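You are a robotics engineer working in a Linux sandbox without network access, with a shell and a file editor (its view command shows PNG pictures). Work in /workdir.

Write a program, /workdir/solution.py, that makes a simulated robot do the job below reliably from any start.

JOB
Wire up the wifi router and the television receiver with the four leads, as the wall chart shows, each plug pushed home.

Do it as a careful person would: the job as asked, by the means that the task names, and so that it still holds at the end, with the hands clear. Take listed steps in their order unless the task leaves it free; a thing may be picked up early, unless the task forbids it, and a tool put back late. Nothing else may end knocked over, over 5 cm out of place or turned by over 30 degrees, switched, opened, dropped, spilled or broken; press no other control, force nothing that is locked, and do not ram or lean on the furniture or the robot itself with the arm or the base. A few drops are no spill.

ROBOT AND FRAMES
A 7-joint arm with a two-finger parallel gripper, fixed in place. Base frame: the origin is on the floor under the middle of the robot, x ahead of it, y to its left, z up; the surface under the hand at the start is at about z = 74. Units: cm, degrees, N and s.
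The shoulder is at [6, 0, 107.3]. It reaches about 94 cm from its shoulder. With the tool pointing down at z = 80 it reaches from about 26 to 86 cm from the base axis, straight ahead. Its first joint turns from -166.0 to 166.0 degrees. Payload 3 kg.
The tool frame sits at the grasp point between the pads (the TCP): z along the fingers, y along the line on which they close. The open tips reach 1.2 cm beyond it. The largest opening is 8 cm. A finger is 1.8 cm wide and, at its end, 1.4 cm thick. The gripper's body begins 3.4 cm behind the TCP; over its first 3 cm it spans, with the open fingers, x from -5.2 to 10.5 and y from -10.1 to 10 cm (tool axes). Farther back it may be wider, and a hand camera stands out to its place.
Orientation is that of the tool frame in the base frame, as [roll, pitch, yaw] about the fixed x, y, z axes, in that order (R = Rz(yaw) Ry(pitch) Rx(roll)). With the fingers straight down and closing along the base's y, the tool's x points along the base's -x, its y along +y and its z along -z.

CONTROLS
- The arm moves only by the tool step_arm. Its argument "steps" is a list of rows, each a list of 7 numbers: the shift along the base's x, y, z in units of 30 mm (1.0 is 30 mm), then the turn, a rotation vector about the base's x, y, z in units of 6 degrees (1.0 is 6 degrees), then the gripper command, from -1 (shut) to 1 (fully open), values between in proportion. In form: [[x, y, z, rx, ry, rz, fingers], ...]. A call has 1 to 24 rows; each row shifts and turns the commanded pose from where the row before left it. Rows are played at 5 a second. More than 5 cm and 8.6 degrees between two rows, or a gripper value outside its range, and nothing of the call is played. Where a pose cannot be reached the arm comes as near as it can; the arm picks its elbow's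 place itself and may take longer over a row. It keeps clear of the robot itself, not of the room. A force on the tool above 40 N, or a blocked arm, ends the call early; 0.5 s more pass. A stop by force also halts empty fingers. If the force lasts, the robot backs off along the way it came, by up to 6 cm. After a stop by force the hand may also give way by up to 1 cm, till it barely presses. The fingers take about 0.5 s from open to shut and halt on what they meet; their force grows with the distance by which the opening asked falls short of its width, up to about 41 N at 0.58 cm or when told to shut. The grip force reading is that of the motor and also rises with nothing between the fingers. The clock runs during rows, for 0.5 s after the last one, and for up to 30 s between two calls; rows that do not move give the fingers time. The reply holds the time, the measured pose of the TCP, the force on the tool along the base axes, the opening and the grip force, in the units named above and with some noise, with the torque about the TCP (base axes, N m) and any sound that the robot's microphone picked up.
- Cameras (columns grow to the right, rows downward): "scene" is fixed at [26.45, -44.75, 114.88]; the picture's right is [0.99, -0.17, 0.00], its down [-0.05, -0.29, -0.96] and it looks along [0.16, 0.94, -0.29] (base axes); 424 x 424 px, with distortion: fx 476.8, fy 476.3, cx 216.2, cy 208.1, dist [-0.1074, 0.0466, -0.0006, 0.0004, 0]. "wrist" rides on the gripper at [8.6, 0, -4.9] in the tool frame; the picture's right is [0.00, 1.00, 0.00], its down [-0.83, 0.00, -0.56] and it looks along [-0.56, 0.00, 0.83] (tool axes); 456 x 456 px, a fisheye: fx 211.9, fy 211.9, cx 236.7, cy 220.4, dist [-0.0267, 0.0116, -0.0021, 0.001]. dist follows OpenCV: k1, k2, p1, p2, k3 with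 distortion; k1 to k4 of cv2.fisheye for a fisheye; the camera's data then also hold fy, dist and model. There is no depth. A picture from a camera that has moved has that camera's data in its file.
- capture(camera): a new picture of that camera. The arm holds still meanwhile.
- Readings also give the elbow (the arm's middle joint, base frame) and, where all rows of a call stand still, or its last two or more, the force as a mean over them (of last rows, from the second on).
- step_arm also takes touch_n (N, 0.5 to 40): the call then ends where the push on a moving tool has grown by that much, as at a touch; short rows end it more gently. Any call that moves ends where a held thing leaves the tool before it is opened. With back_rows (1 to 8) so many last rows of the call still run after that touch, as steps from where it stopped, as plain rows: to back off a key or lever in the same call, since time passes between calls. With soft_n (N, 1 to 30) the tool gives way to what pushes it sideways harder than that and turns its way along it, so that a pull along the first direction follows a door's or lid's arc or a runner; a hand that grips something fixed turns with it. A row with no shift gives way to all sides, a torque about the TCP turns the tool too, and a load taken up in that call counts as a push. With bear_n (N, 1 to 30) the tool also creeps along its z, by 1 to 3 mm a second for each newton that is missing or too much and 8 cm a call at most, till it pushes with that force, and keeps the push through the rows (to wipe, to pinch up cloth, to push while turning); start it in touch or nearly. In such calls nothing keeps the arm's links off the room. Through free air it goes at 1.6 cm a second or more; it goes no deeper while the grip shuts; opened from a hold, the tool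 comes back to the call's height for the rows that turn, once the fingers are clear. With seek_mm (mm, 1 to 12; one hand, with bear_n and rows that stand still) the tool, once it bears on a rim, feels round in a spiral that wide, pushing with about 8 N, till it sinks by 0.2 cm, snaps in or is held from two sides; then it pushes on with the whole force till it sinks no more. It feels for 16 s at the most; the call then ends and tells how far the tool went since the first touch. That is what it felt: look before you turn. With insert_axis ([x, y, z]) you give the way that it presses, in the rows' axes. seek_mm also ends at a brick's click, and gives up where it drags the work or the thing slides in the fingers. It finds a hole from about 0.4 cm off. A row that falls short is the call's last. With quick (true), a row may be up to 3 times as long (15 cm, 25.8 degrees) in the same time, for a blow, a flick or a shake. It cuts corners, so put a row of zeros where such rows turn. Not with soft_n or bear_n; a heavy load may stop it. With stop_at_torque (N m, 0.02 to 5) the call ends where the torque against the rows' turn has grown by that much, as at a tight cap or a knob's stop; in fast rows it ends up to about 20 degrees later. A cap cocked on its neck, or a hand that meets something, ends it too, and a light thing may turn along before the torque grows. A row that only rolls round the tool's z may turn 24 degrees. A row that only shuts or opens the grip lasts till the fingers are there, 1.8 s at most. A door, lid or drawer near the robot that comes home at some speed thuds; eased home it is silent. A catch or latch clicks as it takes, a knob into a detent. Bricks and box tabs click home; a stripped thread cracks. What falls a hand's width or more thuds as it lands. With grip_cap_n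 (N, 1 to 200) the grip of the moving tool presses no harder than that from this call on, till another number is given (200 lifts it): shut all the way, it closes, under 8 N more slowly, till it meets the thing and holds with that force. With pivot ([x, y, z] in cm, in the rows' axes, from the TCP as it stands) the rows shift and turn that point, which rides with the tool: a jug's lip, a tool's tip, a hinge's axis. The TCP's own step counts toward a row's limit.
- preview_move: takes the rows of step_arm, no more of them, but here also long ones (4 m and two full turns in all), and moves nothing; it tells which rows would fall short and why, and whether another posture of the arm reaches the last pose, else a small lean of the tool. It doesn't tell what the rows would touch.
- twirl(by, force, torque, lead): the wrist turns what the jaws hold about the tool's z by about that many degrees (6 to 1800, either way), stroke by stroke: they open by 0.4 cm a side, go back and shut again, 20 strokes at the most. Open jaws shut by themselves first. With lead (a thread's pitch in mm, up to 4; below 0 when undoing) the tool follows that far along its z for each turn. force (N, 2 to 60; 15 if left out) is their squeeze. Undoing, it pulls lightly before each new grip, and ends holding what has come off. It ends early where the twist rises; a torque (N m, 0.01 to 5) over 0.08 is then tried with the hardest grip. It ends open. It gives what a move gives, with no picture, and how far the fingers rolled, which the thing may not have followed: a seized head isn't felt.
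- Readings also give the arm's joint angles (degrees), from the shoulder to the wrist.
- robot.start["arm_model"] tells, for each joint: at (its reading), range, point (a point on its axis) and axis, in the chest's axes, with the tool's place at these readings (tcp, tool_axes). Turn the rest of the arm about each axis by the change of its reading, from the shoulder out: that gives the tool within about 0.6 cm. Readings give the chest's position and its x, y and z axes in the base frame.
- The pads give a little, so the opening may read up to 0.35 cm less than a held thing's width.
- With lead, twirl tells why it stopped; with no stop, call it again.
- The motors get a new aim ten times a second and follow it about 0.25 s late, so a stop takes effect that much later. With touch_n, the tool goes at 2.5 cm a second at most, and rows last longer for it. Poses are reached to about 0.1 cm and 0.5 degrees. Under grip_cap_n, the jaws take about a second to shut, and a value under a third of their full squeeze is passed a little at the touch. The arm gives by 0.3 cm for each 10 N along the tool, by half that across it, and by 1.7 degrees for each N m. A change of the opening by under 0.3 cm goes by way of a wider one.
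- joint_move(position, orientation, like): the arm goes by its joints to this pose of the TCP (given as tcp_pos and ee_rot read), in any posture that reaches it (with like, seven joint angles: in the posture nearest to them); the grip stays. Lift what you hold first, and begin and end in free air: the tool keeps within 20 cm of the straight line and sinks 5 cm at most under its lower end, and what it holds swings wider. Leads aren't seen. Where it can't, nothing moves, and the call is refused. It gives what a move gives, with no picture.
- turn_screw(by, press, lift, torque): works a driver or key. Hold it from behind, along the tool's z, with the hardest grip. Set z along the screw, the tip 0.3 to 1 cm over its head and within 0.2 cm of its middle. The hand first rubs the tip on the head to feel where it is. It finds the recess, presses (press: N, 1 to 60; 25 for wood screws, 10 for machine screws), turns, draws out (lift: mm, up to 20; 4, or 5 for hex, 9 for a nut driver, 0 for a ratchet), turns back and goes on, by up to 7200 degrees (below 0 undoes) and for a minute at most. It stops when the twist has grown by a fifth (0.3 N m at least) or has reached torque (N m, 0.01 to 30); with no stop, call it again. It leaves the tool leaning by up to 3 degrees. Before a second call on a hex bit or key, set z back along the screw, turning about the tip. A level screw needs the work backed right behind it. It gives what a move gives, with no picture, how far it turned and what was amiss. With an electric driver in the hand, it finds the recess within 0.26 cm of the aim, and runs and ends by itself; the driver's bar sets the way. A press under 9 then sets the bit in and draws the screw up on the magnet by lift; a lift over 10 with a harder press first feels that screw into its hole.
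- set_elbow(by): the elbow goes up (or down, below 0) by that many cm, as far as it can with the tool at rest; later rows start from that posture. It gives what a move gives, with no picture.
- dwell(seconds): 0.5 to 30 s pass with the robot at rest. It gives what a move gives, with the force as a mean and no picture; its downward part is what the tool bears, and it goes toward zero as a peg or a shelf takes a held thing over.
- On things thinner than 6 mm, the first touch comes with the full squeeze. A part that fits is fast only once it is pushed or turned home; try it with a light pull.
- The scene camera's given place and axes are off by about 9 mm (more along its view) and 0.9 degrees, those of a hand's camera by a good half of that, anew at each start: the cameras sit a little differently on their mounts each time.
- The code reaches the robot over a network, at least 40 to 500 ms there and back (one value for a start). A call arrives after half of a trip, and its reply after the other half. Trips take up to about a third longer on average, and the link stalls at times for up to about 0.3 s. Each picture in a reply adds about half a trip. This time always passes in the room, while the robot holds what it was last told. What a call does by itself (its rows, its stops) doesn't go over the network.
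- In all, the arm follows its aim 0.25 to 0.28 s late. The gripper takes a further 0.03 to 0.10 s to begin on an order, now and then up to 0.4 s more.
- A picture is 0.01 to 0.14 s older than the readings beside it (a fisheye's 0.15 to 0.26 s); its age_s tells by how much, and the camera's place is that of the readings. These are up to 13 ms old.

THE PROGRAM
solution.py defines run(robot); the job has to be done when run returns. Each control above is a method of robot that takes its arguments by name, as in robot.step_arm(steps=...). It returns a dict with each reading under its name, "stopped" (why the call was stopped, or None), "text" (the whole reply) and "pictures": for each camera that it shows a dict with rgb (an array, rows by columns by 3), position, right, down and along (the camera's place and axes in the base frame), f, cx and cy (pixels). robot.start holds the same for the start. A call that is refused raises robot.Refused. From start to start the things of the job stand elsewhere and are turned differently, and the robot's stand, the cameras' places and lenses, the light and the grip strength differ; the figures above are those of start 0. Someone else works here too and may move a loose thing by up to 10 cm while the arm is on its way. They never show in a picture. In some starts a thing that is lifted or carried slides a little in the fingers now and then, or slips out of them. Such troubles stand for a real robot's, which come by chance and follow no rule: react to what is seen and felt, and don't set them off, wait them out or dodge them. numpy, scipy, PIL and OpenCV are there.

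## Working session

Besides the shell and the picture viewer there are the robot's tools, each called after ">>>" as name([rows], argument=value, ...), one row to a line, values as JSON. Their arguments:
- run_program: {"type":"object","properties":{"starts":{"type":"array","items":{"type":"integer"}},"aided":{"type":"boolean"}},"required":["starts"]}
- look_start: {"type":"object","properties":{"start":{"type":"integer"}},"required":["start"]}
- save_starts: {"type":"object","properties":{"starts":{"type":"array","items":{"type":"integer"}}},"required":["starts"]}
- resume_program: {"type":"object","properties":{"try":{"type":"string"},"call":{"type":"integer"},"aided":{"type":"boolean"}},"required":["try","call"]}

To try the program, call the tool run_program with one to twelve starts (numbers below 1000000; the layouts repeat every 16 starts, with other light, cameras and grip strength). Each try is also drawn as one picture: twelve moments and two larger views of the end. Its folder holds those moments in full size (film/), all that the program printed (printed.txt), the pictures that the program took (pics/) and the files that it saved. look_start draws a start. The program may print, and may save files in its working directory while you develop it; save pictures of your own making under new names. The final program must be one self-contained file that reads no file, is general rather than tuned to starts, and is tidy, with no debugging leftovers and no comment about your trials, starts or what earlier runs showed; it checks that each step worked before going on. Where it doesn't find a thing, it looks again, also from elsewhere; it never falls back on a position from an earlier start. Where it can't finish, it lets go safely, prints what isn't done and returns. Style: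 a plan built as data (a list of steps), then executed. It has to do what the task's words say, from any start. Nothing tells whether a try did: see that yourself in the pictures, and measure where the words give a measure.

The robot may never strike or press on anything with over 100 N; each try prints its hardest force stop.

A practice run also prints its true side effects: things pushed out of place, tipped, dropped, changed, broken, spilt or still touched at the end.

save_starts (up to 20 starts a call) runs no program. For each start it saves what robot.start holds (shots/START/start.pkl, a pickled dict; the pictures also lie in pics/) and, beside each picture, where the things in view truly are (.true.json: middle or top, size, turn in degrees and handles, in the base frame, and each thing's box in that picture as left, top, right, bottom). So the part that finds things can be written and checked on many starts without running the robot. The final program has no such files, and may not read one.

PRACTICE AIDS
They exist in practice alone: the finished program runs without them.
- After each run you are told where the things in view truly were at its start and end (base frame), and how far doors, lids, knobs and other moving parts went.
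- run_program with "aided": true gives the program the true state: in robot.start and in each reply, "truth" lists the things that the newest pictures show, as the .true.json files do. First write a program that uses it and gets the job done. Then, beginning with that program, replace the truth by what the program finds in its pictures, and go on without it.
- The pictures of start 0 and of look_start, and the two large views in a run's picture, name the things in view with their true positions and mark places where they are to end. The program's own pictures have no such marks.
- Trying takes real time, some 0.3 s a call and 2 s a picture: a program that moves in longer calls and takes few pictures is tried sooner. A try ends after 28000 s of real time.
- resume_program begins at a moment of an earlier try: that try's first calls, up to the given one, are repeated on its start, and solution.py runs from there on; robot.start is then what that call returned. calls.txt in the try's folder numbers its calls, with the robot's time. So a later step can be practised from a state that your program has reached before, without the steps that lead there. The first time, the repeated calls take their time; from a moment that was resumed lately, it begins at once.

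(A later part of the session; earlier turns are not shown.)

>>> run_program(starts=[11,27,43,14,30,2,4,6,8,10,13,15], aided=true)

```text
start 11: the program ran to its end; ended at 681 s after 378 calls; force stops 0; side effects: none; picture: runs/024_start11/film.png
truly, at the start (base frame, cm): yellow lead middle [46.6, 20.7, 74.3]; yellow plug middle [46.3, 35.1, 74.7], turned -50.0 degrees; yellow plug middle [63.0, 15.1, 74.7], turned -50.0 degrees; blue lead middle [21.5, 39.8, 74.3]; blue plug middle [16.0, 56.7, 74.7], turned -29.0 degrees; blue plug middle [38.8, 44.1, 74.7], turned -29.0 degrees; red lead middle [19.2, 43.4, 74.3]; red plug middle [23.4, 52.6, 74.6], turned -57.0 degrees; red plug middle [29.4, 43.4, 74.6], turned -57.0 degrees; black lead middle [36.2, 20.9, 74.3]; black plug middle [41.2, 29.9, 74.6], turned -62.0 degrees; black plug middle [46.4, 20.2, 74.7], turned -62.0 degrees
truly, at the end (base frame, cm): yellow lead middle [24.4, 51.3, 75.4]; yellow plug middle [22.9, 65.7, 77.6], turned -45.0 degrees; yellow plug middle [41.2, 47.3, 77.6], turned -45.0 degrees; blue lead middle [49.1, 22.4, 75.4]; blue plug middle [48.3, 40.2, 77.6], turned -45.0 degrees; blue plug middle [66.7, 21.8, 77.6], turned -45.0 degrees; red lead middle [27.6, 48.5, 76.8]; red plug middle [29.8, 58.5, 77.6], turned -45.0 degrees; red plug middle [37.6, 50.7, 77.6], turned -45.0 degrees; black lead middle [49.5, 26.6, 76.8]; black plug middle [51.7, 36.5, 77.6], turned -45.0 degrees; black plug middle [59.5, 28.7, 77.6], turned -45.0 degrees
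Done: all eight plugs are home.

start 27: the program ran to its end; ended at 674 s after 378 calls; force stops 0; side effects: none; picture: runs/024_start27/film.png
truly, at the start (base frame, cm): yellow lead middle [46.6, 20.7, 74.3]; yellow plug middle [46.3, 35.1, 74.7], turned -50.0 degrees; yellow plug middle [63.0, 15.1, 74.7], turned -50.0 degrees; blue lead middle [21.5, 39.8, 74.3]; blue plug middle [16.0, 56.7, 74.7], turned -29.0 degrees; blue plug middle [38.8, 44.1, 74.7], turned -29.0 degrees; red lead middle [19.2, 43.4, 74.3]; red plug middle [23.4, 52.6, 74.6], turned -57.0 degrees; red plug middle [29.4, 43.4, 74.6], turned -57.0 degrees; black lead middle [36.2, 20.9, 74.3]; black plug middle [41.2, 29.9, 74.6], turned -62.0 degrees; black plug middle [46.4, 20.2, 74.7], turned -62.0 degrees
truly, at the end (base frame, cm): yellow lead middle [24.5, 51.2, 75.5]; yellow plug middle [22.9, 65.7, 77.6], turned -45.0 degrees; yellow plug middle [41.3, 47.3, 77.6], turned -45.0 degrees; blue lead middle [49.1, 22.4, 75.5]; blue plug middle [48.3, 40.2, 77.6], turned -45.0 degrees; blue plug middle [66.7, 21.8, 77.6], turned -45.0 degrees; red lead middle [27.6, 48.5, 76.8]; red plug middle [29.8, 58.5, 77.6], turned -45.0 degrees; red plug middle [37.6, 50.7, 77.6], turned -45.0 degrees; black lead middle [49.6, 26.6, 76.8]; black plug middle [51.7, 36.5, 77.6], turned -45.0 degrees; black plug middle [59.5, 28.7, 77.6], turned -45.0 degrees
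Done: all eight plugs are home.

start 43: the program ran to its end; ended at 742 s after 378 calls; force stops 0; side effects: none; picture: runs/024_start43/film.png
truly, at the start (base frame, cm): yellow lead middle [46.6, 20.7, 74.3]; yellow plug middle [46.3, 35.1, 74.7], turned -50.0 degrees; yellow plug middle [63.0, 15.1, 74.7], turned -50.0 degrees; blue lead middle [21.5, 39.8, 74.3]; blue plug middle [16.0, 56.7, 74.7], turned -29.0 degrees; blue plug middle [38.8, 44.1, 74.7], turned -29.0 degrees; red lead middle [19.2, 43.4, 74.3]; red plug middle [23.4, 52.6, 74.6], turned -57.0 degrees; red plug middle [29.4, 43.4, 74.6], turned -57.0 degrees; black lead middle [36.2, 20.9, 74.3]; black plug middle [41.2, 29.9, 74.6], turned -62.0 degrees; black plug middle [46.4, 20.2, 74.7], turned -62.0 degrees
truly, at the end (base frame, cm): yellow lead middle [24.4, 51.3, 75.5]; yellow plug middle [22.9, 65.7, 77.6], turned -45.0 degrees; yellow plug middle [41.2, 47.3, 77.6], turned -45.0 degrees; blue lead middle [49.1, 22.4, 75.4]; blue plug middle [48.3, 40.2, 77.6], turned -45.0 degrees; blue plug middle [66.7, 21.8, 77.6], turned -45.0 degrees; red lead middle [27.6, 48.5, 76.7]; red plug middle [29.8, 58.4, 77.7], turned -45.0 degrees; red plug middle [37.6, 50.7, 77.6], turned -45.0 degrees; black lead middle [49.6, 26.6, 76.6]; black plug middle [51.7, 36.5, 77.6], turned -45.0 degrees; black plug middle [59.5, 28.7, 77.6], turned -45.0 degrees
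Done: all eight plugs are home.

start 14: the program ran to its end; ended at 979 s after 521 calls; force stops 0; side effects: none; picture: runs/024_start14/film.png
truly, at the start (base frame, cm): yellow lead middle [32.4, 26.3, 74.3]; yellow plug middle [31.7, 44.1, 74.7], turned -45.0 degrees; yellow plug middle [50.2, 25.8, 74.7], turned -45.0 degrees; blue lead middle [14.2, 54.8, 74.3]; blue plug middle [13.0, 70.7, 74.7], turned -48.0 degrees; blue plug middle [30.5, 51.6, 74.7], turned -48.0 degrees; red lead middle [8.5, 43.9, 74.3]; red plug middle [14.4, 52.3, 74.7], turned -68.0 degrees; red plug middle [18.6, 42.1, 74.6], turned -68.0 degrees; black lead middle [31.6, 29.2, 74.3]; black plug middle [32.7, 39.4, 74.6], turned -39.0 degrees; black plug middle [41.3, 32.5, 74.6], turned -39.0 degrees
truly, at the end (base frame, cm): yellow lead middle [13.0, 58.4, 75.4]; yellow plug middle [12.3, 76.2, 77.6], turned -45.0 degrees; yellow plug middle [30.7, 57.9, 77.6], turned -45.0 degrees; blue lead middle [39.7, 34.9, 75.5]; blue plug middle [37.7, 50.8, 77.6], turned -45.0 degrees; blue plug middle [56.1, 32.4, 77.6], turned -45.0 degrees; red lead middle [16.9, 59.3, 76.8]; red plug middle [19.2, 69.0, 77.7], turned -45.0 degrees; red plug middle [27.0, 61.3, 77.6], turned -45.0 degrees; black lead middle [39.0, 37.2, 76.8]; black plug middle [41.1, 47.1, 77.6], turned -45.0 degrees; black plug middle [48.9, 39.4, 77.6], turned -45.0 degrees
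Done: all eight plugs are home.

start 30: the program ran to its end; ended at 998 s after 574 calls; force stops 0; side effects: none; picture: runs/024_start30/film.png
truly, at the start (base frame, cm): yellow lead middle [32.4, 26.3, 74.3]; yellow plug middle [31.7, 44.1, 74.7], turned -45.0 degrees; yellow plug middle [50.2, 25.8, 74.7], turned -45.0 degrees; blue lead middle [14.2, 54.8, 74.3]; blue plug middle [13.0, 70.7, 74.7], turned -48.0 degrees; blue plug middle [30.5, 51.6, 74.7], turned -48.0 degrees; red lead middle [8.5, 43.9, 74.3]; red plug middle [14.4, 52.3, 74.7], turned -68.0 degrees; red plug middle [18.6, 42.1, 74.6], turned -68.0 degrees; black lead middle [31.6, 29.2, 74.3]; black plug middle [32.7, 39.4, 74.6], turned -39.0 degrees; black plug middle [41.3, 32.5, 74.6], turned -39.0 degrees
truly, at the end (base frame, cm): yellow lead middle [12.9, 58.7, 75.5]; yellow plug middle [12.2, 76.3, 77.7], turned -45.0 degrees; yellow plug middle [30.6, 57.9, 77.7], turned -45.0 degrees; blue lead middle [39.6, 35.0, 75.4]; blue plug middle [37.7, 50.8, 77.6], turned -45.0 degrees; blue plug middle [56.1, 32.4, 77.6], turned -45.0 degrees; red lead middle [16.9, 59.3, 76.6]; red plug middle [19.2, 69.1, 77.7], turned -45.0 degrees; red plug middle [27.0, 61.3, 77.6], turned -45.0 degrees; black lead middle [38.9, 37.2, 76.8]; black plug middle [41.1, 47.1, 77.6], turned -45.0 degrees; black plug middle [48.9, 39.3, 77.7], turned -45.0 degrees
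Done: all eight plugs are home.

start 2: the program ran to its end; ended at 717 s after 421 calls; force stops 0; side effects: none; picture: runs/024_start2/film.png
truly, at the start (base frame, cm): yellow lead middle [41.7, 28.1, 74.3]; yellow plug middle [45.1, 45.6, 74.7], turned -58.0 degrees; yellow plug middle [58.9, 23.6, 74.7], turned -58.0 degrees; blue lead middle [21.8, 46.9, 74.3]; blue plug middle [20.6, 64.9, 74.7], turned -43.0 degrees; blue plug middle [39.4, 47.0, 74.7], turned -44.0 degrees; red lead middle [20.6, 45.4, 74.6]; red plug middle [19.1, 55.6, 74.6], turned -24.0 degrees; red plug middle [29.5, 50.7, 74.6], turned -26.0 degrees; black lead middle [48.2, 28.5, 74.3]; black plug middle [50.8, 38.4, 74.6], turned -47.0 degrees; black plug middle [58.3, 30.3, 74.6], turned -47.0 degrees
truly, at the end (base frame, cm): yellow lead middle [23.5, 55.2, 75.4]; yellow plug middle [22.9, 72.7, 77.6], turned -45.0 degrees; yellow plug middle [41.3, 54.3, 77.6], turned -45.0 degrees; blue lead middle [49.2, 29.4, 75.5]; blue plug middle [48.3, 47.2, 77.6], turned -45.0 degrees; blue plug middle [66.7, 28.9, 77.6], turned -45.0 degrees; red lead middle [27.6, 55.6, 76.7]; red plug middle [29.8, 65.5, 77.7], turned -45.0 degrees; red plug middle [37.6, 57.7, 77.6], turned -45.0 degrees; black lead middle [49.6, 33.6, 76.8]; black plug middle [51.7, 43.6, 77.6], turned -45.0 degrees; black plug middle [59.5, 35.8, 77.7], turned -45.0 degrees
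Done: all eight plugs are home.

start 4: the program ran to its end; ended at 793 s after 397 calls; force stops 0; side effects: none; picture: runs/024_start4/film.png
truly, at the start (base frame, cm): yellow lead middle [34.2, 28.5, 74.3]; yellow plug middle [35.1, 46.2, 74.7], turned -49.0 degrees; yellow plug middle [52.0, 26.5, 74.7], turned -49.0 degrees; blue lead middle [12.9, 54.6, 74.3]; blue plug middle [13.2, 72.5, 74.7], turned -48.0 degrees; blue plug middle [30.7, 53.2, 74.7], turned -48.0 degrees; red lead middle [13.0, 62.1, 74.3]; red plug middle [18.9, 70.5, 74.6], turned -68.0 degrees; red plug middle [23.0, 60.3, 74.6], turned -68.0 degrees; black lead middle [37.1, 32.1, 74.3]; black plug middle [42.6, 40.7, 74.6], turned -65.0 degrees; black plug middle [47.3, 30.8, 74.6], turned -65.0 degrees
truly, at the end (base frame, cm): yellow lead middle [20.0, 58.6, 75.5]; yellow plug middle [19.3, 76.2, 77.7], turned -45.0 degrees; yellow plug middle [37.7, 57.9, 77.6], turned -45.0 degrees; blue lead middle [45.3, 33.3, 75.4]; blue plug middle [44.8, 50.8, 77.6], turned -46.0 degrees; blue plug middle [63.1, 32.4, 77.6], turned -46.0 degrees; red lead middle [24.1, 59.1, 76.9]; red plug middle [26.3, 69.1, 77.7], turned -45.0 degrees; red plug middle [34.1, 61.3, 77.7], turned -45.0 degrees; black lead middle [46.0, 37.2, 76.8]; black plug middle [48.2, 47.1, 77.6], turned -45.0 degrees; black plug middle [55.9, 39.3, 77.7], turned -45.0 degrees
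Done: all eight plugs are home.

start 6: the program ran to its end; ended at 778 s after 424 calls; force stops 0; side effects: none; picture: runs/024_start6/film.png
truly, at the start (base frame, cm): yellow lead middle [27.6, 25.0, 74.1]; yellow plug middle [27.5, 42.7, 74.7], turned -47.0 degrees; yellow plug middle [45.4, 23.8, 74.7], turned -46.0 degrees; blue lead middle [13.9, 42.3, 74.3]; blue plug middle [14.2, 60.1, 74.7], turned -48.0 degrees; blue plug middle [31.6, 40.8, 74.7], turned -48.0 degrees; red lead middle [16.5, 54.1, 74.3]; red plug middle [20.1, 64.2, 74.6], turned -54.0 degrees; red plug middle [26.5, 55.2, 74.6], turned -54.0 degrees; black lead middle [34.1, 35.1, 74.3]; black plug middle [37.6, 45.3, 74.6], turned -56.0 degrees; black plug middle [43.7, 36.2, 74.6], turned -56.0 degrees
truly, at the end (base frame, cm): yellow lead middle [13.0, 58.6, 75.4]; yellow plug middle [12.2, 76.3, 77.6], turned -45.0 degrees; yellow plug middle [30.6, 57.9, 77.6], turned -45.0 degrees; blue lead middle [38.5, 33.1, 75.5]; blue plug middle [37.7, 50.8, 77.6], turned -45.0 degrees; blue plug middle [56.1, 32.4, 77.7], turned -45.0 degrees; red lead middle [17.4, 58.6, 76.8]; red plug middle [19.2, 69.1, 77.6], turned -45.0 degrees; red plug middle [27.0, 61.3, 77.6], turned -45.0 degrees; black lead middle [39.8, 36.5, 76.8]; black plug middle [41.1, 47.1, 77.7], turned -45.0 degrees; black plug middle [48.9, 39.3, 77.6], turned -45.0 degrees
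Done: all eight plugs are home.

start 8: the program ran to its end; ended at 830 s after 423 calls; force stops 0; side effects: none; picture: runs/024_start8/film.png
truly, at the start (base frame, cm): yellow lead middle [45.5, 17.6, 74.4]; yellow plug middle [44.6, 35.4, 74.8], turned -44.0 degrees; yellow plug middle [63.3, 17.3, 74.7], turned -44.0 degrees; blue lead middle [13.7, 39.1, 74.1]; blue plug middle [17.9, 56.4, 74.7], turned -61.0 degrees; blue plug middle [30.7, 33.7, 74.7], turned -61.0 degrees; red lead middle [27.0, 38.8, 74.3]; red plug middle [24.8, 48.8, 74.6], turned -20.0 degrees; red plug middle [35.2, 45.0, 74.6], turned -20.0 degrees; black lead middle [40.4, 29.4, 74.3]; black plug middle [41.8, 39.5, 74.6], turned -41.0 degrees; black plug middle [50.1, 32.3, 74.6], turned -41.0 degrees; blue face cloth middle [70.1, -18.6, 75.5], its own corners [[64.1, -11.0, 74.3], [71.9, -12.9, 74.1], [79.4, -23.2, 74.3], [60.9, -23.7, 74.1]], 31% lying open
truly, at the end (base frame, cm): yellow lead middle [23.5, 48.1, 75.4]; yellow plug middle [22.9, 65.6, 77.6], turned -44.0 degrees; yellow plug middle [41.2, 47.3, 77.6], turned -45.0 degrees; blue lead middle [49.0, 22.5, 75.5]; blue plug middle [48.3, 40.2, 77.6], turned -45.0 degrees; blue plug middle [66.7, 21.8, 77.6], turned -45.0 degrees; red lead middle [27.6, 48.5, 76.8]; red plug middle [29.8, 58.5, 77.6], turned -45.0 degrees; red plug middle [37.6, 50.7, 77.6], turned -45.0 degrees; black lead middle [49.5, 26.6, 76.9]; black plug middle [51.7, 36.5, 77.7], turned -45.0 degrees; black plug middle [59.5, 28.7, 77.6], turned -45.0 degrees
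Done: all eight plugs are home.

start 10: the program ran to its end; ended at 771 s after 397 calls; force stops 0; side effects: none; picture: runs/024_start10/film.png
truly, at the start (base frame, cm): yellow lead middle [46.3, 14.7, 74.2]; yellow plug middle [38.8, 30.8, 74.7], turned -22.0 degrees; yellow plug middle [62.9, 21.1, 74.7], turned -22.0 degrees; blue lead middle [22.4, 50.9, 74.3]; blue plug middle [22.1, 68.7, 74.7], turned -46.0 degrees; blue plug middle [40.2, 50.0, 74.7], turned -46.0 degrees; red lead middle [24.7, 51.7, 74.3]; red plug middle [28.1, 61.3, 74.6], turned -52.0 degrees; red plug middle [34.8, 52.6, 74.6], turned -52.0 degrees; black lead middle [47.1, 25.9, 74.3]; black plug middle [52.7, 34.4, 74.6], turned -66.0 degrees; black plug middle [57.2, 24.3, 74.6], turned -66.0 degrees
truly, at the end (base frame, cm): yellow lead middle [27.0, 51.6, 75.5]; yellow plug middle [26.4, 69.2, 77.7], turned -45.0 degrees; yellow plug middle [44.8, 50.8, 77.6], turned -45.0 degrees; blue lead middle [52.7, 25.9, 75.4]; blue plug middle [51.9, 43.7, 77.6], turned -45.0 degrees; blue plug middle [70.2, 25.3, 77.6], turned -45.0 degrees; red lead middle [31.2, 52.1, 76.7]; red plug middle [33.3, 62.0, 77.6], turned -45.0 degrees; red plug middle [41.1, 54.2, 77.6], turned -45.0 degrees; black lead middle [53.1, 30.1, 76.7]; black plug middle [55.3, 40.0, 77.6], turned -45.0 degrees; black plug middle [63.0, 32.3, 77.6], turned -45.0 degrees
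Done: all eight plugs are home.

start 13: the program ran to its end; ended at 964 s after 523 calls; force stops 0; side effects: none; picture: runs/024_start13/film.png
truly, at the start (base frame, cm): yellow lead middle [34.4, 22.4, 74.3]; yellow plug middle [37.0, 40.0, 74.7], turned -55.0 degrees; yellow plug middle [51.8, 18.6, 74.7], turned -55.0 degrees; blue lead middle [7.8, 51.8, 74.3]; blue plug middle [14.9, 68.1, 74.7], turned -70.0 degrees; blue plug middle [23.6, 43.6, 74.7], turned -70.0 degrees; red lead middle [17.1, 47.8, 74.3]; red plug middle [17.7, 58.0, 74.6], turned -35.0 degrees; red plug middle [26.6, 51.6, 74.6], turned -35.0 degrees; black lead middle [45.6, 24.5, 74.3]; black plug middle [47.6, 34.5, 74.6], turned -44.0 degrees; black plug middle [55.5, 26.8, 74.6], turned -44.0 degrees
truly, at the end (base frame, cm): yellow lead middle [16.5, 55.1, 75.4]; yellow plug middle [15.8, 72.7, 77.6], turned -44.0 degrees; yellow plug middle [34.2, 54.3, 77.6], turned -45.0 degrees; blue lead middle [42.1, 29.5, 75.5]; blue plug middle [41.3, 47.2, 77.6], turned -45.0 degrees; blue plug middle [59.6, 28.9, 77.6], turned -45.0 degrees; red lead middle [20.6, 55.6, 76.8]; red plug middle [22.7, 65.5, 77.6], turned -45.0 degrees; red plug middle [30.5, 57.7, 77.7], turned -45.0 degrees; black lead middle [42.5, 33.6, 77.6]; black plug middle [44.6, 43.6, 77.6], turned -45.0 degrees; black plug middle [52.4, 35.8, 77.7], turned -45.0 degrees
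black lead: the black plug does not go into panel SCREEN; looking again
Done: all eight plugs are home.

start 15: the program ran to its end; ended at 721 s after 375 calls; force stops 0; side effects: none; picture: runs/024_start15/film.png
truly, at the start (base frame, cm): yellow lead middle [39.9, 24.6, 74.3]; yellow plug middle [40.8, 41.9, 74.7], turned -50.0 degrees; yellow plug middle [58.7, 22.1, 74.7], turned -58.0 degrees; blue lead middle [12.9, 41.2, 74.2]; blue plug middle [14.3, 58.9, 74.7], turned -52.0 degrees; blue plug middle [30.5, 38.6, 74.7], turned -52.0 degrees; red lead middle [23.2, 44.8, 74.3]; red plug middle [24.0, 55.0, 74.6], turned -37.0 degrees; red plug middle [32.8, 48.4, 74.6], turned -37.0 degrees; black lead middle [36.0, 23.8, 74.6]; black plug middle [43.6, 31.5, 74.6], turned -74.0 degrees; black plug middle [45.3, 19.5, 74.7], turned -82.0 degrees
truly, at the end (base frame, cm): yellow lead middle [19.9, 51.7, 75.5]; yellow plug middle [19.3, 69.2, 77.6], turned -45.0 degrees; yellow plug middle [37.7, 50.8, 77.6], turned -45.0 degrees; blue lead middle [45.6, 26.0, 75.5]; blue plug middle [44.8, 43.7, 77.7], turned -45.0 degrees; blue plug middle [63.2, 25.4, 77.6], turned -45.0 degrees; red lead middle [24.1, 52.1, 76.6]; red plug middle [26.3, 62.0, 77.6], turned -45.0 degrees; red plug middle [34.1, 54.2, 77.6], turned -45.0 degrees; black lead middle [46.0, 30.1, 76.8]; black plug middle [48.2, 40.1, 77.6], turned -45.0 degrees; black plug middle [56.0, 32.3, 77.7], turned -45.0 degrees
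Done: all eight plugs are home.
```

```bash
cd /workdir; for s in 11 27 43 14 30 2 4 6 8 10 13 15; do echo == $s; grep "SLID\|hindered\|drag (\|PRINT\|SHORT\|PRESS\|LAY\|push.*False\|  ! " runs/024_start$s/dbg.txt | grep -v "PRINT Done" | cut -c1-130; done
```

```text
== 11
   hindered black 1 False move yellow still_on_top [-0.5, 12.2, 4.1, 10.6, 6.4, 3.0]
[107 171s] drag ('yellow', [10.6, -19.2, 0.4], -56, 10.0, 0.0, [21.3, -5.7])
   hindered blue 1 False move blue still_awkward [-1.5, 1.0, 8.8, 21.7, 6.0, -3.0]
[279 494s] drag ('blue', [-7.2, -23.2, 0.3], -72, 4.0, 0.0, [8.7, -5.0])
== 27
   hindered black 1 False move yellow still_on_top [-0.5, 12.3, 4.0, 10.6, 6.4, 3.0]
[107 169s] drag ('yellow', [10.6, -19.2, 0.4], -56, 10.0, 0.0, [21.3, -5.7])
   hindered blue 1 False move blue still_awkward [-1.5, 1.0, 8.7, 21.7, 6.1, -3.0]
[276 483s] drag ('blue', [-7.4, -23.2, 0.4], -72, 4.0, 0.0, [8.7, -5.0])
== 43
   hindered black 1 False move yellow still_on_top [-0.5, 12.2, 4.0, 10.6, 6.4, 3.0]
[107 188s] drag ('yellow', [10.6, -19.2, 0.4], -56, 10.0, 0.0, [21.3, -5.7])
   hindered blue 1 False move blue still_awkward [-1.6, 1.0, 8.8, 21.8, 6.1, -3.0]
[276 532s] drag ('blue', [-7.3, -23.1, 0.3], -72, 4.0, 0.0, [8.7, -5.0])
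== 14
   hindered red 1 False move red still_awkward [-1.3, 8.9, 4.5, 8.3, -0.5, 3.0]
[142 246s] drag ('red', [-9.6, -19.5, 0.4], 95, 4.0, 0.0, [-7.7, -2.1])
   hindered red 1 False move red still_awkward [2.5, 10.8, 5.8, 6.4, -1.1, 3.0]
[167 295s] drag ('red', [-15.4, -21.5, 0.4], 95, 4.0, 0.0, [1.9, -0.5])
   hindered red 1 False move red still_awkward [1.6, 11.1, 5.1, 6.1, -1.2, 3.0]
[192 342s] drag ('red', [-13.4, -21.6, 0.4], 90, 4.0, 45.0, [-1.4, -1.4])
   hindered red 1 False move red still_awkward [2.9, 11.4, 5.4, 5.8, -0.4, 3.0]
[217 394s] drag ('red', [-18.5, -22.6, 0.4], 78, 4.0, 0.0, [-0.5, 1.9])
PRESS router POWER 0.10000000000000053 0.12500000000000056
[284 530s] push router POWER True False 1.19 [-0.04, -0.02, 0.07]
   hindered yellow 0 False move yellow still_awkward [-1.5, 6.8, 6.8, 16.7, 7.9, -3.0]
[374 695s] drag ('yellow', [6.7, -23.9, 0.4], 32, 0.3, 0.0, [-13.5, -3.6])
   hindered yellow 1 False move yellow still_awkward [-0.4, 1.9, 6.3, 16.4, 2.4, -3.0]
[435 814s] drag ('yellow', [-7.9, -18.4, 0.3], 75, 0.3, 0.0, [-7.7, -2.1])
PRESS router WAN 0.12500000000000056 0.15000000000000058
[502 948s] push router WAN True False 1.5 [-0.03, -0.01, 0.06]
== 30
   hindered black 0 False move black still_awkward [-0.1, 4.4, 5.8, 15.5, 4.0, 3.0]
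[72 106s] drag ('black', [11.5, -15.3, 0.4], 40, 4.0, 0.0, [1.9, 0.5])
PRESS receiver VIDEO -0.1499999999999997 -0.1499999999999997
[142 233s] push receiver VIDEO True False 2.01 [0.08, 0.03, 0.09]
   hindered red 1 False move red still_awkward [-1.3, 8.8, 4.6, 8.3, -0.3, 3.0]
[195 316s] drag ('red', [-9.6, -19.6, 0.4], 96, 4.0, 0.0, [-7.7, -2.1])
   hindered red 1 False move red still_awkward [2.3, 10.6, 5.9, 6.5, -1.2, 3.0]
[220 362s] drag ('red', [-15.2, -21.3, 0.4], 97, 4.0, 0.0, [1.7, -1.0])
   hindered red 1 False move red still_awkward [1.9, 11.5, 5.0, 5.7, -1.4, 3.0]
[245 405s] drag ('red', [-13.4, -22.0, 0.9], 91, 4.0, 45.0, [-1.7, -1.0])
   hindered red 1 False move red still_awkward [3.2, 11.7, 5.4, 5.5, -0.4, 3.0]
[270 451s] drag ('red', [-18.6, -22.8, 0.5], 74, 4.0, 0.0, [0.0, 2.0])
PRESS router POWER 0.07500000000000051 0.07500000000000051
[337 584s] push router POWER True False 1.2 [0.08, 0.02, 0.1]
   hindered yellow 0 False move yellow still_awkward [-1.4, 6.8, 6.8, 16.7, 7.9, -3.0]
[427 738s] drag ('yellow', [5.9, -22.3, 0.4], 16, 0.3, 0.0, [-38.0, 0.0])
   hindered yellow 1 False move yellow still_awkward [-1.2, 5.3, 5.5, 14.2, 3.7, -3.0]
[488 846s] drag ('yellow', [-16.6, -18.7, 0.4], 77, 4.0, 0.0, [-5.8, -1.6])
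PRESS router WAN 0.07500000000000051 0.10000000000000053
[555 971s] push router WAN True False 1.53 [0.08, -0.01, 0.07]
== 2
   hindered yellow 0 False move blue still_shut_in [1.4, 0.8, 11.3, 22.2, 6.9, 3.0]
[177 275s] drag ('blue', [-20.9, -24.6, 0.5], 73, 4.0, 0.0, [-3.5, -2.0])
   hindered blue 1 False move blue still_awkward [-1.0, 4.4, 9.8, 18.4, 6.5, 3.0]
[274 454s] drag ('blue', [-6.6, -23.3, 0.3], -49, 4.0, 0.0, [36.0, 0.0])
   hindered blue 0 False move blue still_awkward [-1.1, 5.8, 7.0, 12.0, 1.7, -3.0]
[335 570s] drag ('blue', [1.5, -19.8, 0.3], 51, 0.3, 0.0, [4.2, -4.2])
PRESS receiver LAN -0.2749999999999998 -0.24999999999999978
[402 690s] push receiver LAN True False 1.54 [-0.1, -0.02, 0.07]
== 4
   hindered blue 1 False move blue still_awkward [-0.9, 5.8, 10.7, 17.6, 7.8, 3.0]
[177 329s] drag ('blue', [-7.2, -19.7, 0.3], -9, 4.0, 0.0, [3.5, -2.0])
   hindered yellow 1 False move yellow still_awkward [-0.7, 5.4, 6.5, 12.4, 1.8, -3.0]
[311 618s] drag ('yellow', [4.7, -17.0, 0.4], -61, 0.3, 0.0, [-4.2, -4.2])
PRESS router WAN 0.07500000000000051 0.12500000000000056
[378 760s] push router WAN True False 1.52 [0.1, 0.0, 0.03]
== 6
   hindered yellow 1 False move yellow still_awkward [-0.7, 8.0, 2.9, 9.2, 0.5, 3.0]
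[214 377s] drag ('yellow', [-2.7, -22.0, 0.4], 107, 4.0, 0.0, [-5.8, -1.6])
PRESS router WAN 0.12500000000000056 0.1750000000000006
[281 522s] push router WAN True False 1.52 [0.09, -0.04, 0.02]
   hindered blue 0 False move blue still_awkward [0.3, 3.8, 8.3, 14.1, 1.9, -3.0]
[335 614s] drag ('blue', [-1.6, -17.5, 0.3], 56, 0.3, 0.0, [5.2, -3.0])
PRESS receiver LAN -0.2749999999999998 -0.24999999999999978
[405 748s] push receiver LAN True False 1.53 [0.08, -0.02, 0.08]
== 8
   hindered black 1 False move yellow still_on_top [2.3, 1.5, 8.9, 21.8, 7.5, 3.0]
[37 62s] drag ('yellow', [5.8, -12.0, 0.4], 0, 10.0, 0.0, [12.0, 0.0])
   hindered yellow 0 False move yellow still_awkward [-1.4, 3.5, 8.5, 19.7, 7.2, -3.0]
[203 378s] drag ('yellow', [16.5, -17.3, 0.3], -4, 0.3, 0.0, [-15.5, -4.1])
   hindered blue 0 False move blue still_awkward [-0.8, 5.7, 4.7, 12.3, 2.0, -3.0]
[337 660s] drag ('blue', [-4.4, -18.1, 0.4], 63, 0.3, 0.0, [7.7, -2.1])
PRESS receiver LAN -0.24999999999999978 -0.24999999999999978
[404 798s] push receiver LAN True False 1.51 [-0.02, -0.01, 0.06]
== 10
   hindered blue 1 False move blue still_awkward [-1.6, 1.5, 11.6, 21.9, 7.9, 3.0]
[177 320s] drag ('blue', [-8.3, -17.0, 0.3], -19, 4.0, 0.0, [5.7, -5.7])
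   hindered yellow 1 False move yellow still_awkward [-0.8, 5.1, 6.6, 12.8, 1.9, -3.0]
[311 603s] drag ('yellow', [4.2, -16.8, 0.4], -57, 0.3, 0.0, [-5.8, -1.6])
PRESS router WAN 0.12500000000000056 0.12500000000000056
[378 739s] push router WAN True False 1.49 [-0.01, -0.03, 0.07]
== 13
[50 81s] SLID? gap 2.01 held [-0.29, -0.0, 1.25] true-held [0.01, -0.0, -0.44] 118
[54 104s] push panel SCREEN False False 2.01 [-0.01, -0.5, -0.08]
[59 127s] push panel SCREEN False False 2.01 [0.09, -0.52, 0.48]
[64 146s] push panel SCREEN False False 2.01 [-0.08, -0.35, -0.56]
LAY black
PRINT black lead: the black plug does not go into panel SCREEN; looking again
   hindered black 1 False move black still_awkward [3.8, -0.1, 8.8, 16.9, 4.7, 3.0]
[120 237s] drag ('black', [21.8, -13.3, 0.3], -35, 4.0, 0.0, [-0.5, -1.9])
PRESS panel SCREEN -0.09999999999999964 -0.07499999999999962
[187 360s] push panel SCREEN True False 1.99 [-0.12, 0.01, 0.04]
   hindered yellow 0 False move yellow still_awkward [-1.6, 5.5, 6.5, 17.5, 6.9, 3.0]
[275 499s] drag ('yellow', [5.3, -19.5, 0.3], -5, 4.0, 0.0, [-5.8, -1.6])
   hindered blue 1 False move blue still_awkward [-0.7, 11.2, 4.9, 10.7, 5.5, 3.0]
[372 681s] drag ('blue', [-10.4, -26.9, 0.3], -44, 4.0, 0.0, [42.0, 0.0])
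   hindered blue 0 False move blue still_awkward [-1.0, 6.1, 5.5, 11.9, 2.2, -3.0]
[434 802s] drag ('blue', [-1.9, -17.9, 0.4], 54, 0.3, 0.0, [5.8, -1.6])
PRESS receiver LAN -0.22499999999999976 -0.1749999999999997
[504 936s] push receiver LAN True False 1.52 [-0.11, -0.08, 0.07]
== 15
[264 509s] SLID? gap 1.52 held [-0.14, 0.0, 1.21] true-held [0.02, -0.02, -0.05] 95
   hindered blue 0 False move blue still_awkward [-1.0, 5.4, 5.3, 12.3, 1.6, -3.0]
[286 546s] drag ('blue', [-4.4, -17.1, 0.4], 61, 0.3, 0.0, [4.2, -4.2])
PRESS receiver LAN -0.2749999999999998 -0.2749999999999998
[356 690s] push receiver LAN True False 1.53 [0.01, 0.02, 0.05]
```

```bash
cd /workdir; ls; wc -l src/*.py; ls runs | tail -30; grep LEAN runs/024_start13/dbg.txt
```

```text
dev.py
ed.py
exp_lift.py
film.py
inject.py
mkcal.py
mkexp.py
mkresume.py
mkviews.py
mont.py
old
pics
r1.txt
r2.txt
resume.py
runs
shim.py
shots
solution.py
src
start0
t_all.py
t_alt.py
t_calls.py
t_cands.py
t_col.py
t_cross.py
t_depth.py
t_droop.py
t_end.py
t_find.py
t_fit.py
t_hand.py
t_joint.py
t_kin.py
t_lay.py
t_loc.py
t_lost.py
t_low.py
t_model.py
t_moved.py
t_next.py
t_pitch.py
t_plan.py
t_regress.py
t_row.py
t_same.py
t_scene.py
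t_shut.py
t_stops.py
t_story.py
t_taken.py
t_trace.py
t_var.py
v
x_cal.py
x_level.py
x_prim.py
x_run.py
  120 src/a_head.py
   84 src/b_view.py
  148 src/c_bench.py
  441 src/d_leads.py
  254 src/e_plan.py
   97 src/f_arm.py
  417 src/g_job.py
 1561 total
022_start123
022_start27
022_start43
022_start59
022_start75
022_start91
023_start131
023_start135
023_start137
023_start140
023_start142
023_start143
023_start187
023_start203
023_start219
023_start235
023_start251
023_start267
024_start10
024_start11
024_start13
024_start14
024_start15
024_start2
024_start27
024_start30
024_start4
024_start43
024_start6
024_start8
   LEAN 0.0 higher 0.3 0 2.04 [-0.04, -0.41, 1.22]
   LEAN 0.0 higher 0.3 10 1.99 [0.17, -0.5, 1.23]
   LEAN 0.0 higher 0.3 0 2.02 [-0.18, -0.21, 1.28]
   LEAN 0.0 higher 0.3 0 1.21 [0.1, -0.38, 1.23]
   LEAN 0.0 higher 0.3 0 1.22 [-0.2, -0.15, 1.15]
   LEAN 0.0 higher 0.3 0 1.54 [-0.09, -0.29, 1.26]
   LEAN 0.0 higher 0.3 0 1.52 [-0.25, -0.06, 1.05]
   LEAN 0.0 higher 0.3 0 1.5 [-0.03, -0.24, 1.22]
   LEAN 0.0 higher 0.3 0 1.53 [0.22, -0.23, 1.15]
```

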